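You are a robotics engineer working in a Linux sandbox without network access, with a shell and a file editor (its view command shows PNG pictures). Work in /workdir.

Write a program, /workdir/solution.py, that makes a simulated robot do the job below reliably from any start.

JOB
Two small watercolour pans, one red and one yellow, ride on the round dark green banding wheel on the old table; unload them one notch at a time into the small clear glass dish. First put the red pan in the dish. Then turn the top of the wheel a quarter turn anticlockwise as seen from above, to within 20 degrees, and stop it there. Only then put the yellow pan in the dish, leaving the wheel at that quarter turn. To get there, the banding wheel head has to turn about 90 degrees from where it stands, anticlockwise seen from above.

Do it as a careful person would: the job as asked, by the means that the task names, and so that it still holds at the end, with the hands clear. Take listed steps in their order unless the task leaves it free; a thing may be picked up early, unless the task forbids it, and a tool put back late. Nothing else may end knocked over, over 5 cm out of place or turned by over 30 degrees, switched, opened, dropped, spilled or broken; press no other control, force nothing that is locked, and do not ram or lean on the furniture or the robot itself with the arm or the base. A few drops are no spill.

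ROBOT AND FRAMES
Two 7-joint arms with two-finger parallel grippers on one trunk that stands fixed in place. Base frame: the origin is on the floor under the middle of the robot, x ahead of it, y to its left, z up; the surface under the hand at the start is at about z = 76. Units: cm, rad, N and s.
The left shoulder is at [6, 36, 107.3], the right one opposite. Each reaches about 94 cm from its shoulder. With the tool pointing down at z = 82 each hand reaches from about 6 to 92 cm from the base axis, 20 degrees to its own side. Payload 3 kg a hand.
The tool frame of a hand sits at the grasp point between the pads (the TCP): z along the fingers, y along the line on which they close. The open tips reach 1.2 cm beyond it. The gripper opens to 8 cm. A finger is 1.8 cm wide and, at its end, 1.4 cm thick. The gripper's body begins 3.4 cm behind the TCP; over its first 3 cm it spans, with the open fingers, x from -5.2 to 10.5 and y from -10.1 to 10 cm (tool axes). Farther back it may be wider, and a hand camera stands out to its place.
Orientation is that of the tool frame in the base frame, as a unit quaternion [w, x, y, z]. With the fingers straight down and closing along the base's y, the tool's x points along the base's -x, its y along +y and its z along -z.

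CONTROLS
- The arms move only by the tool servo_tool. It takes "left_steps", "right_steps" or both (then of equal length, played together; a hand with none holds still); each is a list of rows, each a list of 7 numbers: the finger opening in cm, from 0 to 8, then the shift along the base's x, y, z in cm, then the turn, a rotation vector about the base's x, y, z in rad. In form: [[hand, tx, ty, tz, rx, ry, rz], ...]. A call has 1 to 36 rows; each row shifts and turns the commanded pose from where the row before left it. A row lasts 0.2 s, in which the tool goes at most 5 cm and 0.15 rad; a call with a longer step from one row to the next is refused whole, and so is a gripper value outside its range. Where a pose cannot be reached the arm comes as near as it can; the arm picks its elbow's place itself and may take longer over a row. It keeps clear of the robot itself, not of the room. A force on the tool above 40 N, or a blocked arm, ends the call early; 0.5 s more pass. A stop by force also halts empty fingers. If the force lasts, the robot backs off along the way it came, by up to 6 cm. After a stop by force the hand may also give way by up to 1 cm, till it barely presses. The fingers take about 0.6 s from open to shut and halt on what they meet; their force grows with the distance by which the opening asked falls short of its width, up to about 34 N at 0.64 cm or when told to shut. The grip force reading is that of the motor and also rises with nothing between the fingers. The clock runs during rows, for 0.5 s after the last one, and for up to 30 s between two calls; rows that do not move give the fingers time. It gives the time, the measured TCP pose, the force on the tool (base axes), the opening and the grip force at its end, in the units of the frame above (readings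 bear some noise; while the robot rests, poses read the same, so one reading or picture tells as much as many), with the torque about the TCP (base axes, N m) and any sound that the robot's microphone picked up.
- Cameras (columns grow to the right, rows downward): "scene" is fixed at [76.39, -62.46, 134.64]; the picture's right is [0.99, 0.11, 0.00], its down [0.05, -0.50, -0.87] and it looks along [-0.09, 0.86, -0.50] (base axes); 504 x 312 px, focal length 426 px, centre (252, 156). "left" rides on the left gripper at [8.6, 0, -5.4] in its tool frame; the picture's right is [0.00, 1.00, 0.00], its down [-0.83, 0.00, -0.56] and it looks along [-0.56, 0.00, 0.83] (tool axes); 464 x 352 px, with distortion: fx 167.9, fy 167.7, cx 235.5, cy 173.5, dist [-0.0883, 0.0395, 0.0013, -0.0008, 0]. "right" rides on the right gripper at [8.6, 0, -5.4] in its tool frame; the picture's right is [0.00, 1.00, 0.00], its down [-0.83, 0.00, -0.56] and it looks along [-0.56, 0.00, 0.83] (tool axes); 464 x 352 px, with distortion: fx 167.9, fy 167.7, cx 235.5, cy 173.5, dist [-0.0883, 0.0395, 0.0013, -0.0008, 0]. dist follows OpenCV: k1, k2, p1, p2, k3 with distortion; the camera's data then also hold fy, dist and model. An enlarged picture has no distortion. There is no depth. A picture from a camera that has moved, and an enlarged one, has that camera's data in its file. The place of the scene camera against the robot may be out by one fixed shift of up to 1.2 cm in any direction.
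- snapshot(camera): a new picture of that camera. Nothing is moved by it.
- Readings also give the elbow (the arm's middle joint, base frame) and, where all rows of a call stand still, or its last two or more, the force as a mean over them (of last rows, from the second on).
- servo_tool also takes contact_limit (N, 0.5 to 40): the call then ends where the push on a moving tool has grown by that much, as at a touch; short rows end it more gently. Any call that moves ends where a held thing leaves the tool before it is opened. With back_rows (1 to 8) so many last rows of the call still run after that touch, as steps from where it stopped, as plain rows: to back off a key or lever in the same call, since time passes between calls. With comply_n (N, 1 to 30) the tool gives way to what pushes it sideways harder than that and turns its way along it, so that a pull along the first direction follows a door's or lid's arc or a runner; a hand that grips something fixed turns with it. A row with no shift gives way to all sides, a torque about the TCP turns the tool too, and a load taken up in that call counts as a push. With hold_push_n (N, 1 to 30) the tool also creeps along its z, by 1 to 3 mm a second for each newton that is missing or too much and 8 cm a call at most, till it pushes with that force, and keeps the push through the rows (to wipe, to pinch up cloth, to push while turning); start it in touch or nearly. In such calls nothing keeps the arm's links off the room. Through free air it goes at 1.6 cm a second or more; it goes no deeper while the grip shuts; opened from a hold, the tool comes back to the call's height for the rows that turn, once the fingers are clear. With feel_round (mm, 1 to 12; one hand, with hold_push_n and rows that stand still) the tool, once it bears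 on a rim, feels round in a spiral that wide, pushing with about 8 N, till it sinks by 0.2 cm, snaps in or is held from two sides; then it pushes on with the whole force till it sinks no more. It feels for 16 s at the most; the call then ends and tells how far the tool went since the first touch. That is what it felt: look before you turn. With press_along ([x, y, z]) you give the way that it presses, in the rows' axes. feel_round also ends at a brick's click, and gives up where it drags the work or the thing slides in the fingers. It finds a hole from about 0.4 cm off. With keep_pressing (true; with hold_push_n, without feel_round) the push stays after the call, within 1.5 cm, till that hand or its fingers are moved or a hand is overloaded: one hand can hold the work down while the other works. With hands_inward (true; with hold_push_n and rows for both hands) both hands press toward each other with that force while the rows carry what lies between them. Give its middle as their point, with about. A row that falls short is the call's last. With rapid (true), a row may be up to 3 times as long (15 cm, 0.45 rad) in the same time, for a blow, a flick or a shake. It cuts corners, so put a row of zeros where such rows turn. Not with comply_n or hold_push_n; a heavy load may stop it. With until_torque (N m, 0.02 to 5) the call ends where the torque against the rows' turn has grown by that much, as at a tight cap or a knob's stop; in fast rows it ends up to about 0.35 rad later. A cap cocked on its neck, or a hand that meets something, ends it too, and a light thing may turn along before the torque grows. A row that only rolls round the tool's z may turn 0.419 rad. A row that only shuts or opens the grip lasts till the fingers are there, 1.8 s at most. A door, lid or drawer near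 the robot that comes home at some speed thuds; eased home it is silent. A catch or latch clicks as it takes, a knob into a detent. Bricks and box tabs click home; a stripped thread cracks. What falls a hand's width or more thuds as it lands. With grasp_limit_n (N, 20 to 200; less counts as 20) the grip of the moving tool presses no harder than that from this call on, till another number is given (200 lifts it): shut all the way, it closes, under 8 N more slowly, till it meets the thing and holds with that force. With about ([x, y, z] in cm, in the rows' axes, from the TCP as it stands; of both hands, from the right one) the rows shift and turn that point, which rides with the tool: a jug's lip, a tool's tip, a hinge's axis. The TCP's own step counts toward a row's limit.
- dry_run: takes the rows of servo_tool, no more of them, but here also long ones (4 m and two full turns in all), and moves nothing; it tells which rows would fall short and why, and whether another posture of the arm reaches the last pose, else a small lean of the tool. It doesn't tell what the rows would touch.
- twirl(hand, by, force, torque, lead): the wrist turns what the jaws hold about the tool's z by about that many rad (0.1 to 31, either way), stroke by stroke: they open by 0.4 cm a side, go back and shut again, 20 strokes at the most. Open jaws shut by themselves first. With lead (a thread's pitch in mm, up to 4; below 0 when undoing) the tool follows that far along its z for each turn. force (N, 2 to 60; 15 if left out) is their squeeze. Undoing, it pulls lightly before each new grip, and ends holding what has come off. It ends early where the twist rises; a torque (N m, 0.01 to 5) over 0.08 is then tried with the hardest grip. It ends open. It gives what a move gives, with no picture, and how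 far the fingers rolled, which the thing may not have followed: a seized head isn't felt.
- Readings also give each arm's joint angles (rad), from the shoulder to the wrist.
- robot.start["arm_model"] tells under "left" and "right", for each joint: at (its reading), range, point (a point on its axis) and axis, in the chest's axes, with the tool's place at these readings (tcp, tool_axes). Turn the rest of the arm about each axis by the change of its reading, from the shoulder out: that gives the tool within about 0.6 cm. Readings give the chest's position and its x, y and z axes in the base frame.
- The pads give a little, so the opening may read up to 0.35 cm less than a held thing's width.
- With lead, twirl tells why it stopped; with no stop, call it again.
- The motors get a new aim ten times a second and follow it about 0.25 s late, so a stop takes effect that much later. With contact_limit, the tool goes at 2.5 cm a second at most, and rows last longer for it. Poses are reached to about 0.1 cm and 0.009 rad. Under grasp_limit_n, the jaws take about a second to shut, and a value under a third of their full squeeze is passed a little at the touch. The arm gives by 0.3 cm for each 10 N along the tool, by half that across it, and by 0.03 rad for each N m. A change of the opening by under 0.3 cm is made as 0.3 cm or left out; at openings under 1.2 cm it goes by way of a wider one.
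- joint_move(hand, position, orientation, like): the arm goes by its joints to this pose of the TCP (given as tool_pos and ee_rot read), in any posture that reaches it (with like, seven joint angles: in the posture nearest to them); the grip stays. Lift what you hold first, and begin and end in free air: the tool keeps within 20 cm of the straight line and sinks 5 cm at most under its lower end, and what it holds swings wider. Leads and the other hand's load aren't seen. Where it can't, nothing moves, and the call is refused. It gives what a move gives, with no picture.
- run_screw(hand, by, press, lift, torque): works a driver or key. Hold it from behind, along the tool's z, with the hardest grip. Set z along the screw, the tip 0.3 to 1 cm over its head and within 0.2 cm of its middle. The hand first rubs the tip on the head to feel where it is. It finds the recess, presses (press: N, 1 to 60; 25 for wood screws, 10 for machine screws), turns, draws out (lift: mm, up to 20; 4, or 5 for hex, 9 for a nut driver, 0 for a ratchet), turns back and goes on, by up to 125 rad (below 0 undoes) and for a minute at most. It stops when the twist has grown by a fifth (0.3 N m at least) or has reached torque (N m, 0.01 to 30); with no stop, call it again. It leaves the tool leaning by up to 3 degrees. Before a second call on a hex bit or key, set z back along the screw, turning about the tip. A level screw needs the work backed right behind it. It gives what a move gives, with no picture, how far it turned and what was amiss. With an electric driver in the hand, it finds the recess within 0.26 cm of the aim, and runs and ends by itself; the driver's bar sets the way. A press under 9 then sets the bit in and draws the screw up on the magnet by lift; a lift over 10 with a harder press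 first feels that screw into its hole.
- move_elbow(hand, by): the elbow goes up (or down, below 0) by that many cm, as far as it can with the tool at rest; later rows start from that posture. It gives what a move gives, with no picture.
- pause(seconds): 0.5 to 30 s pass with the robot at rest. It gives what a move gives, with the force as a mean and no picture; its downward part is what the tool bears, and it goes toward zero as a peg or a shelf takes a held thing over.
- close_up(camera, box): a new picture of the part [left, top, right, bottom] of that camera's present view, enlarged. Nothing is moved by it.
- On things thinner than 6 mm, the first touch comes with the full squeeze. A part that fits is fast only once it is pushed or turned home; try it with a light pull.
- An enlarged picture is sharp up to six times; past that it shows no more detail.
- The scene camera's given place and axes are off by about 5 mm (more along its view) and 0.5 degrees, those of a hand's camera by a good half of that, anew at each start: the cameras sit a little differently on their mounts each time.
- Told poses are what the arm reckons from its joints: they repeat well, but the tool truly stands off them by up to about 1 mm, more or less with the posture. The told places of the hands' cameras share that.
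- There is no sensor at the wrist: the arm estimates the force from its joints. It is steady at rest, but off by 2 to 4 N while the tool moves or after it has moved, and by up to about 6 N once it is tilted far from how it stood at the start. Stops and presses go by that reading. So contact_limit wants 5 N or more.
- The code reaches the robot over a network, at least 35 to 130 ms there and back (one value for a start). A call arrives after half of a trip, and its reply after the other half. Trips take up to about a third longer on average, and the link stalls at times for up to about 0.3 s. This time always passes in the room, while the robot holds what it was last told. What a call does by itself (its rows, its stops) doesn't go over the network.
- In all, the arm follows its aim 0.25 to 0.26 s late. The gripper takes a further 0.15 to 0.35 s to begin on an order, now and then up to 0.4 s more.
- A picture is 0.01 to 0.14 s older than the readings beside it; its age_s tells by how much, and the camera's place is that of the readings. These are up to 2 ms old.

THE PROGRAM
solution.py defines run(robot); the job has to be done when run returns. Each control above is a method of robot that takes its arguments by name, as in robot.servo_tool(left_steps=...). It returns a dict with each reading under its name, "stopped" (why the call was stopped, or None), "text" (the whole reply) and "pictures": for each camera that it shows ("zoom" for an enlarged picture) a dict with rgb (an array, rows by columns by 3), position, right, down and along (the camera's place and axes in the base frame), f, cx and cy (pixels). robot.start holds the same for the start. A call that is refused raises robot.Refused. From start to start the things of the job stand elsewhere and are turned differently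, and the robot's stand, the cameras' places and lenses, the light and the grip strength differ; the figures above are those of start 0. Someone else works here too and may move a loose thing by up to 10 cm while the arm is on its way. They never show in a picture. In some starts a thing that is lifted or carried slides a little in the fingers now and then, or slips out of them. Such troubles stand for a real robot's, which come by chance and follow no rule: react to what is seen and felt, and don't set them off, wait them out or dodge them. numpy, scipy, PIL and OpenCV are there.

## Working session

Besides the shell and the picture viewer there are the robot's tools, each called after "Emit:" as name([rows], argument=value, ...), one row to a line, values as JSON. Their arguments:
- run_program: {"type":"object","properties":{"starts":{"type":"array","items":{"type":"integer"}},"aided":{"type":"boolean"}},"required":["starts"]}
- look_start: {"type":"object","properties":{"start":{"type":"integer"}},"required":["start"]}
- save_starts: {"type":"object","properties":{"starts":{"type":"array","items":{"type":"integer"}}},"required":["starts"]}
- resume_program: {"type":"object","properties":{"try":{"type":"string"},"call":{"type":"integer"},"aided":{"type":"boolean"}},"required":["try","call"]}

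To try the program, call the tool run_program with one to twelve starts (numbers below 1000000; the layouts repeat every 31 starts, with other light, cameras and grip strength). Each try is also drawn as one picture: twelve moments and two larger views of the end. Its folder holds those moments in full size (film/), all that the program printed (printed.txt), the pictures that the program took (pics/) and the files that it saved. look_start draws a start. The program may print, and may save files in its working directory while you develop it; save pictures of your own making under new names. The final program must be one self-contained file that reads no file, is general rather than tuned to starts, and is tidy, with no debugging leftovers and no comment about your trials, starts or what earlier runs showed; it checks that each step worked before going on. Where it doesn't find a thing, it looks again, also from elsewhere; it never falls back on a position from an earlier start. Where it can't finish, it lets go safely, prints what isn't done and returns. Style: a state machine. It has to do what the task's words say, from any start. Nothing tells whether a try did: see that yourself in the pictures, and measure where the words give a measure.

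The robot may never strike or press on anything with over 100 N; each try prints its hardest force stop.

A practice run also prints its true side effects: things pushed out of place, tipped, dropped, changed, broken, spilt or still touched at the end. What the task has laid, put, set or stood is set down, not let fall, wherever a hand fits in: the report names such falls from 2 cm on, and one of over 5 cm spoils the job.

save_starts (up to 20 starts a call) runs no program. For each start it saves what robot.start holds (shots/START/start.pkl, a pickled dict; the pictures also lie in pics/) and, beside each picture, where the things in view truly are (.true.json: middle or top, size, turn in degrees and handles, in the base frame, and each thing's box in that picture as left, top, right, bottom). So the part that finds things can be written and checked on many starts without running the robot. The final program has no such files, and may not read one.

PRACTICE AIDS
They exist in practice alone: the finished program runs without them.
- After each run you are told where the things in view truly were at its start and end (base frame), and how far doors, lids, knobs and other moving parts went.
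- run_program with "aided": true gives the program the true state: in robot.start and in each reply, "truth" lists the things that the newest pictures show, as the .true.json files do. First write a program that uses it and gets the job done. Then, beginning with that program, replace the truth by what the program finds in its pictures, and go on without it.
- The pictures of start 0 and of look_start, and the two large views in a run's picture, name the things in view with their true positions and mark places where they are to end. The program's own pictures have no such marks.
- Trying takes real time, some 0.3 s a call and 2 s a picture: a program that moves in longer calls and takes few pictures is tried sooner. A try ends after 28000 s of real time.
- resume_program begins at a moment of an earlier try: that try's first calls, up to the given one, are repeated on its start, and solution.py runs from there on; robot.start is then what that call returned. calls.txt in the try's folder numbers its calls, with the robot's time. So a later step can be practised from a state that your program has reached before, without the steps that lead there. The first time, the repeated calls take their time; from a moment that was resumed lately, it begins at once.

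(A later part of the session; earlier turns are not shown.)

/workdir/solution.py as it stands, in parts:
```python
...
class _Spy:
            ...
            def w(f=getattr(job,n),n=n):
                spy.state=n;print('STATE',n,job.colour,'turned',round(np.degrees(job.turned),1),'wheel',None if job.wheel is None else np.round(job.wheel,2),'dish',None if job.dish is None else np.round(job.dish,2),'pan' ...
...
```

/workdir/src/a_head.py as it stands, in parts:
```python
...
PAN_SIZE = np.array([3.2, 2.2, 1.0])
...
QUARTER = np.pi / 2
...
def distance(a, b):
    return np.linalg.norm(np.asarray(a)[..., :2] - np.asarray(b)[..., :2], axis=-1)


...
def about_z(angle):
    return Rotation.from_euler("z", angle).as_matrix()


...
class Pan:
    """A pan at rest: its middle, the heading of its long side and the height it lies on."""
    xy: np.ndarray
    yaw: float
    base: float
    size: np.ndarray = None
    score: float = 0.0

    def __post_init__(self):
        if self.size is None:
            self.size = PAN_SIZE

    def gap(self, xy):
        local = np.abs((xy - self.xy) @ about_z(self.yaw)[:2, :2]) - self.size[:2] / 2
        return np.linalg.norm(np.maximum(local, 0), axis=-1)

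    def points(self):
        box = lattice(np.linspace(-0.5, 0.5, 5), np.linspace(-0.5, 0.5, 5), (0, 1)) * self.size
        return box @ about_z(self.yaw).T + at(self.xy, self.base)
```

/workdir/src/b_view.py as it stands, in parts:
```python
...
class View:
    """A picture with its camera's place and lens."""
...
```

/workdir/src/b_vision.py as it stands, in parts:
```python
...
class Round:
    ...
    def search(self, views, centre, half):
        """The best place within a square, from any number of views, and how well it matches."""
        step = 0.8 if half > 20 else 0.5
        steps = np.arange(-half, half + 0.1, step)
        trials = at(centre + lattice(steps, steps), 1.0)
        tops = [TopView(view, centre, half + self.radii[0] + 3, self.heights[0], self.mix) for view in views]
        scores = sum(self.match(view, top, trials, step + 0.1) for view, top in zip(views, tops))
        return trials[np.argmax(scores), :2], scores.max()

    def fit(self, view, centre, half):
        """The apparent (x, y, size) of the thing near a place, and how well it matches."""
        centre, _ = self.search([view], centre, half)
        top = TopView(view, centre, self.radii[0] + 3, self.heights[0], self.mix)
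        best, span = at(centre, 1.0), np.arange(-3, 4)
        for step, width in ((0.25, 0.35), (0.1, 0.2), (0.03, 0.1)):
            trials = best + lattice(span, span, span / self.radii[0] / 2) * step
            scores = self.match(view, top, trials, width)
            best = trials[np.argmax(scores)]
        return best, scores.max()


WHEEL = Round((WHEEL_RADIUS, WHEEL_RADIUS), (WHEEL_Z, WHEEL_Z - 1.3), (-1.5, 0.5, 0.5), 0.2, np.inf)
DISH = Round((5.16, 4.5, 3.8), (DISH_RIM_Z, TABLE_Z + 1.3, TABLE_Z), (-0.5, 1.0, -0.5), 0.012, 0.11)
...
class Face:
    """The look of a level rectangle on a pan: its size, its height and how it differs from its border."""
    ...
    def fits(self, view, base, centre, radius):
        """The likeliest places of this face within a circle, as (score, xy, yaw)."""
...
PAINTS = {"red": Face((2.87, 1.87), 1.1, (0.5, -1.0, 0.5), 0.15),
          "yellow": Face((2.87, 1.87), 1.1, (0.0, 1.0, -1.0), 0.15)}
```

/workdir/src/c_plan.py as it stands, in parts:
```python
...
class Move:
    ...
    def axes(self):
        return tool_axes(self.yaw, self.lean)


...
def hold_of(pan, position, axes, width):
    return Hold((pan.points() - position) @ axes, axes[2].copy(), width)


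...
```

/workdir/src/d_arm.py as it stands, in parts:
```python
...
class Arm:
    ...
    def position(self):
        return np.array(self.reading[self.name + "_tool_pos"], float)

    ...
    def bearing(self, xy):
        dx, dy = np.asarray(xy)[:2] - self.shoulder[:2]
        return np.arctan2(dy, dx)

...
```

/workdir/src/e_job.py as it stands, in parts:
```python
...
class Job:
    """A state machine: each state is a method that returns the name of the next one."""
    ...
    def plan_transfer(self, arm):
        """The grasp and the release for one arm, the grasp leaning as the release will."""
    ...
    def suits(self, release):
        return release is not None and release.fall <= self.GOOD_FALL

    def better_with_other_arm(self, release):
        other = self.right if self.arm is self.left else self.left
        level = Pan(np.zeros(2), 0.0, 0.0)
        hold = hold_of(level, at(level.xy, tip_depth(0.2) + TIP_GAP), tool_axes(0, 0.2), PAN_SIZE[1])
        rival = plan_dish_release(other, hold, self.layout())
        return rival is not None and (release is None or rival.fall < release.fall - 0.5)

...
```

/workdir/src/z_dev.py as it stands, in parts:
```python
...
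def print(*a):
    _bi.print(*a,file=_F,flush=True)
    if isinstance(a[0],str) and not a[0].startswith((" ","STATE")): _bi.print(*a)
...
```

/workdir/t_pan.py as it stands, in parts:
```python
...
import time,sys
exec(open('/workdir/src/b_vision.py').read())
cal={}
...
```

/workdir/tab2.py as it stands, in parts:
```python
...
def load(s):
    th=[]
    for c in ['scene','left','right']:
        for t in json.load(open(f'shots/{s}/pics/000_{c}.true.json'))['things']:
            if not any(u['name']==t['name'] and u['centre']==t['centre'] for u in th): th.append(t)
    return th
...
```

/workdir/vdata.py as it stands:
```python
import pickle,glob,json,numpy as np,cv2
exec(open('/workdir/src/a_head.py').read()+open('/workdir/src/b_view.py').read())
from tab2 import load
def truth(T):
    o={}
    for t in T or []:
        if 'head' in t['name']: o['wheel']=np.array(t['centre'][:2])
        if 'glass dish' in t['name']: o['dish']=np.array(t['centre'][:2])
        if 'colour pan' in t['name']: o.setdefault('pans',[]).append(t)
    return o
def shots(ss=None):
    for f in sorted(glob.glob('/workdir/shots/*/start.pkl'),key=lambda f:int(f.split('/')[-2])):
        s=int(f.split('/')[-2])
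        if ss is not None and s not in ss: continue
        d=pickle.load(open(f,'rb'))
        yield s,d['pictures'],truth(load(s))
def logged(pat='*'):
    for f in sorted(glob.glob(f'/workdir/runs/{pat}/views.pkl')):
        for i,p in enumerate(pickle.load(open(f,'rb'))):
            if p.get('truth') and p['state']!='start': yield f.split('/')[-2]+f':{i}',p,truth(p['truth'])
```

```bash
cd /workdir && cat > test_plan.py <<'E'
import pickle,time,sys
exec(''.join(open(f'src/{f}.py').read() for f in('a_head','b_view','b_vision','c_plan','d_arm','e_job')))
from tab2 import load
class Rb: pass
for s in map(int,sys.argv[1:]) if sys.argv[1:] else range(31):
    rb=Rb();rb.start=pickle.load(open(f'shots/{s}/start.pkl','rb'));th=load(s)
    J=Job(rb)
    J.wheel=w=np.array([t for t in th if t['name']=='banding wheel head'][0]['centre'][:2])
    J.dish=di=np.array([t for t in th if 'dish' in t['name']][0]['centre'][:2])
    ps=sorted([t for t in th if 'pan' in t['name']],key=lambda t:t['centre'][0])
    red,yel=[Pan(np.array(t['centre'][:2]),np.radians(t['yaw']+90),85) for t in ps]
    y2=Pan(w+about_z(QUARTER)[:2,:2]@(yel.xy-w),yel.yaw+QUARTER,85)
    t0=time.time();o=f'{s:2d}'
    for J.colour,J.pan,J.riders in(('red',red,{'yellow':yel}),('yellow',y2,{})):
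      for leg in range(2):
        plans={a:J.plan_transfer(a) for a in(J.left,J.right)}
        able=[a for a in plans if plans[a][0] is not None]
        if not able: o+=' NO GRASP';break
        J.arm=a=min(able,key=lambda arm: plans[arm][0].cost + (plans[arm][1].cost if plans[arm][1] else 50))
        g,r=plans[a];h=hold_of(J.pan,g.position,g.axes,g.width)
        o+=f' | {a.name[0]} g {np.degrees(g.lean):3.0f}/{np.degrees(g.yaw-a.bearing(J.pan.xy)):3.0f} w{g.width} op{g.opening:.1f}'
        if not J.suits(r) and J.better_with_other_arm(r):
            o+=' RELAY';J.pan=Pan(np.array([w[0]-18,0]),a.bearing([w[0]-18,0])+J.pan.yaw-g.yaw,76);continue
        p=Pan(r.position[:2]+(h.points@r.axes.T).mean(0)[:2],r.yaw+J.pan.yaw-g.yaw,76.6)
        o+=f' r {np.degrees(r.lean):3.0f}/{np.degrees(r.yaw-a.bearing(di)):3.0f} fall {r.fall:.1f} off {distance(p.xy,di):.1f}'
        if 'red' in J.delivered: o+=f" gap {J.delivered['red'].gap(p.points()[:,:2]).min():.1f}"
        J.delivered[J.colour]=p;break
    print(o,f'{time.time()-t0:.0f}s')
E
python3 test_plan.py
```

```text
 0 | l g  32/  3 w3.2 op5.0 RELAY | r g  24/ 31 w2.2 op4.0 r  28/ 30 fall 0.1 off 1.5 | l g  32/ 11 w2.2 op4.0 r  32/ 40 fall 1.4 off 2.1 gap 0.0 2s
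 1 | r g  16/ 30 w2.2 op4.0 r  16/ 20 fall 0.2 off 1.5 | l g  16/ 36 w3.2 op5.0 r  16/ -0 fall 1.0 off 0.0 gap 0.0 2s
 2 | l g  16/ -6 w2.2 op4.0 r  16/  0 fall 0.2 off 1.5 | l g  16/ 24 w2.2 op4.0 r   4/  0 fall 0.3 off 1.9 gap 0.2 2s
 3 | r g  28/ 35 w2.2 op4.0 r  28/-30 fall 0.2 off 1.5 | l g  12/ 43 w2.2 op4.0 r   0/ 30 fall 0.3 off 1.8 gap 0.1 11s
 4 | l g   0/-22 w3.2 op5.0 r   0/ 20 fall 0.6 off 1.2 | l g  -4/  1 w2.2 op4.0 r -16/ 20 fall 0.3 off 1.5 gap 0.1 4s
 5 | l g   8/  9 w2.2 op4.0 r   8/-20 fall 0.5 off 1.7 | l g   8/ 23 w3.2 op5.0 r   0/-20 fall 0.2 off 1.1 gap 0.1 7s
 6 | l g  28/ 22 w2.2 op4.0 r  32/ -0 fall 0.3 off 1.5 | l g  32/-28 w3.2 op5.0 r  20/ -0 fall 0.8 off 1.5 gap 0.3 2s
 7 | l g   0/-11 w3.2 op5.0 r   0/ 40 fall 0.5 off 1.2 | l g  -4/ -3 w3.2 op5.0 r  -8/ 40 fall 0.5 off 1.2 gap 0.2 8s
 8 | l g   0/ 18 w2.2 op4.0 r   0/ 10 fall 0.4 off 1.7 | l g   8/ 30 w3.2 op5.0 r   0/ 10 fall 0.2 off 1.1 gap 0.1 6s
 9 | l g   0/  9 w3.2 op5.0 r   0/ 30 fall 0.5 off 1.2 | l g  -4/-15 w3.2 op5.0 r  -8/ 30 fall 0.6 off 1.2 gap 0.2 7s
10 | l g  12/ 32 w3.2 op5.0 r  16/ 20 fall 0.1 off 0.9 | l g  12/ 13 w2.2 op4.0 r   4/ 20 fall 0.4 off 1.9 gap 0.1 3s
11 | r g  20/  7 w2.2 op4.0 r  20/-20 fall 0.2 off 1.5 | l g -12/ 36 w2.2 op4.0 r   4/ 10 fall 0.5 off 1.6 gap 0.0 8s
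12 | l g   0/  2 w2.2 op4.0 r   0/-10 fall 0.4 off 1.7 | l g   8/ 28 w3.2 op5.0 r   0/-10 fall 0.3 off 1.3 gap 0.3 5s
13 | l g   0/-34 w2.2 op4.0 r   0/-10 fall 0.4 off 1.7 | l g  -4/-12 w2.2 op4.0 r  -8/-10 fall 0.3 off 1.7 gap 0.2 5s
14 | l g   0/ 34 w3.2 op5.0 r   0/ 30 fall 0.5 off 1.2 | l g   0/ 22 w2.2 op4.0 r   0/ 30 fall 0.5 off 1.8 gap 0.3 3s
15 | l g   0/ 46 w2.2 op4.0 r   0/-10 fall 0.4 off 1.7 | l g   0/ 32 w3.2 op5.0 r   0/-10 fall 0.6 off 1.3 gap 0.3 7s
16 | l g   8/ 12 w2.2 op4.0 r   8/ 20 fall 0.3 off 1.6 | l g  20/-40 w2.2 op4.0 r   8/ 20 fall 0.3 off 1.9 gap 0.3 4s
17 | l g   8/-12 w3.2 op5.0 r   8/-20 fall 0.3 off 1.1 | l g  12/-15 w3.2 op5.0 r   8/-20 fall 0.7 off 1.5 gap 0.4 3s
18 | l g   0/ 48 w2.2 op4.0 r   0/-10 fall 0.4 off 1.7 | l g   0/ 31 w2.2 op4.0 r  -4/-10 fall 0.3 off 1.7 gap 0.2 7s
19 | l g   0/-22 w2.2 op4.0 r   0/-10 fall 0.4 off 1.7 | l g   0/ 16 w3.2 op5.0 r   0/-10 fall 0.8 off 1.3 gap 0.3 4s
20 | l g  16/ 20 w2.2 op4.0 r  16/  0 fall 0.2 off 1.5 | l g   8/ 36 w2.2 op4.0 r   4/  0 fall 0.5 off 1.9 gap 0.2 4s
21 | l g   4/ 18 w2.2 op4.0 r   4/-10 fall 0.3 off 1.7 | l g  -4/ 17 w2.2 op4.0 r  -8/-10 fall 0.3 off 1.7 gap 0.2 6s
22 | l g   0/ 26 w3.2 op5.0 r   0/-20 fall 0.4 off 1.1 | l g  12/-25 w3.2 op5.0 r  -8/-20 fall 0.4 off 1.1 gap 0.0 5s
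23 | l g   4/-28 w2.2 op4.0 r   4/-10 fall 0.3 off 1.7 | l g  -4/ 27 w2.2 op4.0 r  12/-10 fall 0.5 off 1.1 gap 0.0 5s
24 | l g  12/  4 w3.2 op5.0 r  12/ 20 fall 0.1 off 0.9 | l g   8/ -9 w3.2 op5.0 r   8/  0 fall 1.0 off 0.0 gap 0.0 3s
25 | l g   0/  1 w2.2 op4.0 r   0/-10 fall 0.4 off 1.7 | l g  -4/-42 w2.2 op4.0 r  -8/-10 fall 0.3 off 1.7 gap 0.2 4s
26 | l g   0/-24 w3.2 op5.0 r   0/-10 fall 0.6 off 1.3 | l g   0/-31 w3.2 op5.0 r   0/-10 fall 0.6 off 1.3 gap 0.3 4s
27 | l g   0/-36 w2.2 op4.0 r   0/-40 fall 0.3 off 1.6 | l g  16/ 26 w2.2 op4.0 r -12/-50 fall 0.7 off 2.1 gap 0.3 8s
28 | l g   0/ -0 w3.2 op5.0 r   0/-10 fall 0.6 off 1.3 | l g   0/ 26 w2.2 op4.0 r   0/-10 fall 0.4 off 1.7 gap 0.3 5s
29 | l g   0/-11 w3.2 op5.0 r   0/ 30 fall 0.5 off 1.2 | l g   0/-28 w2.2 op4.0 r   0/ 30 fall 0.4 off 1.8 gap 0.3 3s
30 | l g   0/ 55 w2.2 op4.0 r   0/-30 fall 0.4 off 1.7 | l g  -4/  6 w2.2 op4.0 r -20/-30 fall 0.4 off 1.7 gap 0.3 6s
```

```bash
cd /workdir && python3 - <<'E'
s=open('src/b_vision.py').read()
s=s.replace('''        """The best place within a square, from any number of views, and how well it matches."""''','''        """The best place within a square, from any number of views, and its lead over any other."""''')
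s=s.replace('''        return trials[np.argmax(scores), :2], scores.max()

    def fit(''','''        best = trials[np.argmax(scores), :2]
        return best, scores.max() - scores[distance(trials, best) > self.radii[0]].max(initial=0)

    def fit(''')
s=s.replace('''        """The apparent (x, y, size) of the thing near a place, and how well it matches."""''','''        """The apparent (x, y, size) of the thing near a place, or None if it is not there."""''')
s=s.replace('''            best = trials[np.argmax(scores)]
        return best, scores.max()
''','''            best = trials[np.argmax(scores)]
        self.last = scores.max()
        return best if scores.max() > 0.35 else None
''')
s+='''
BARE_FACES = [Face(PAN_SIZE[sides], PAN_SIZE[upright], (-0.3, 0.0, 1.3), 0.2)
              for sides, upright in (([0, 1], 2), ([0, 2], 1), ([1, 2], 0))]


def find_pan(view, colour, base, centre, radius):
    """The pan of this colour, lying paint up on the height base within a circle, or None."""
    score, xy, yaw = max(PAINTS[colour].fits(view, base, centre, radius), key=lambda fit: fit[0],
                         default=(0, None, None))
    return Pan(xy, yaw, base, score=score) if score > 0.36 else None


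def find_overturned(view, base, centre, radius, others=()):
    """A pan that shows a bare white face upward and is none of the others, or None."""
    pans = [Pan(xy, yaw, base, np.r_[face.size, face.height], score, False)
            for face in BARE_FACES for score, xy, yaw in face.fits(view, base, centre, radius)
            if score > 0.4 and all(other.gap(xy) > 0.3 for other in others)]
    return max(pans, key=lambda pan: pan.score, default=None)
'''
open('src/b_vision.py','w').write(s)
s=open('src/a_head.py').read()
s=s.replace("    score: float = 0.0\n","    score: float = 0.0\n    paint_up: bool = True\n")
open('src/a_head.py','w').write(s)
E
cat > t_coarse.py <<'E'
from vdata import *
import time,sys
exec(open('/workdir/src/b_vision.py').read())
R=[]
for s,P,T in shots(None if len(sys.argv)<2 else range(int(sys.argv[1]),10**6)):
    V=[View(p) for p in P.values()];r=[s]
    for nm,S in(('wheel',WHEEL),('dish',DISH)):
        xy,lead=S.search(V,np.array([75.,0]),36);r+=[distance(xy,T[nm]),lead]
    R.append(r)
R=np.array(R);np.set_printoptions(precision=2,suppress=True,linewidth=200)
print(len(R),'max err',R[:,[1,3]].max(0));print('wheel lead',np.sort(R[:,2])[:12]);print('dish lead',np.sort(R[:,4])[:12]);print(R[(R[:,1]>2)|(R[:,3]>2)])
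E
python3 t_coarse.py
```

```text
31 max err [1.34 1.26]
wheel lead [0.4  0.42 0.52 0.53 0.58 0.6  0.62 0.65 0.65 0.68 0.68 0.69]
dish lead [0.37 0.6  0.67 0.73 0.73 0.73 0.73 0.79 0.81 0.84 0.85 0.86]
[]
```

Emit:
save_starts(starts=[100,101,102,103,104,105,106,107,108,109,110,111,112,113,114,115,116,117,118,119])

```text
shots/100: start.pkl, pics/000_scene.true.json, pics/000_right.true.json, pics/000_left.true.json
shots/101: start.pkl, pics/000_scene.true.json, pics/000_right.true.json, pics/000_left.true.json
shots/102: start.pkl, pics/000_scene.true.json, pics/000_right.true.json, pics/000_left.true.json
shots/103: start.pkl, pics/000_scene.true.json, pics/000_right.true.json, pics/000_left.true.json
shots/104: start.pkl, pics/000_scene.true.json, pics/000_right.true.json, pics/000_left.true.json
shots/105: start.pkl, pics/000_scene.true.json, pics/000_right.true.json, pics/000_left.true.json
shots/106: start.pkl, pics/000_scene.true.json, pics/000_right.true.json, pics/000_left.true.json
shots/107: start.pkl, pics/000_scene.true.json, pics/000_right.true.json, pics/000_left.true.json
shots/108: start.pkl, pics/000_scene.true.json, pics/000_right.true.json, pics/000_left.true.json
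shots/109: start.pkl, pics/000_scene.true.json, pics/000_right.true.json, pics/000_left.true.json
shots/110: start.pkl, pics/000_scene.true.json, pics/000_right.true.json, pics/000_left.true.json
shots/111: start.pkl, pics/000_scene.true.json, pics/000_right.true.json, pics/000_left.true.json
shots/112: start.pkl, pics/000_scene.true.json, pics/000_right.true.json, pics/000_left.true.json
shots/113: start.pkl, pics/000_scene.true.json, pics/000_right.true.json, pics/000_left.true.json
shots/114: start.pkl, pics/000_scene.true.json, pics/000_right.true.json, pics/000_left.true.json
shots/115: start.pkl, pics/000_scene.true.json, pics/000_right.true.json, pics/000_left.true.json
shots/116: start.pkl, pics/000_scene.true.json, pics/000_right.true.json, pics/000_left.true.json
shots/117: start.pkl, pics/000_scene.true.json, pics/000_right.true.json, pics/000_left.true.json
shots/118: start.pkl, pics/000_scene.true.json, pics/000_right.true.json, pics/000_left.true.json
shots/119: start.pkl, pics/000_scene.true.json, pics/000_right.true.json, pics/000_left.true.json
```

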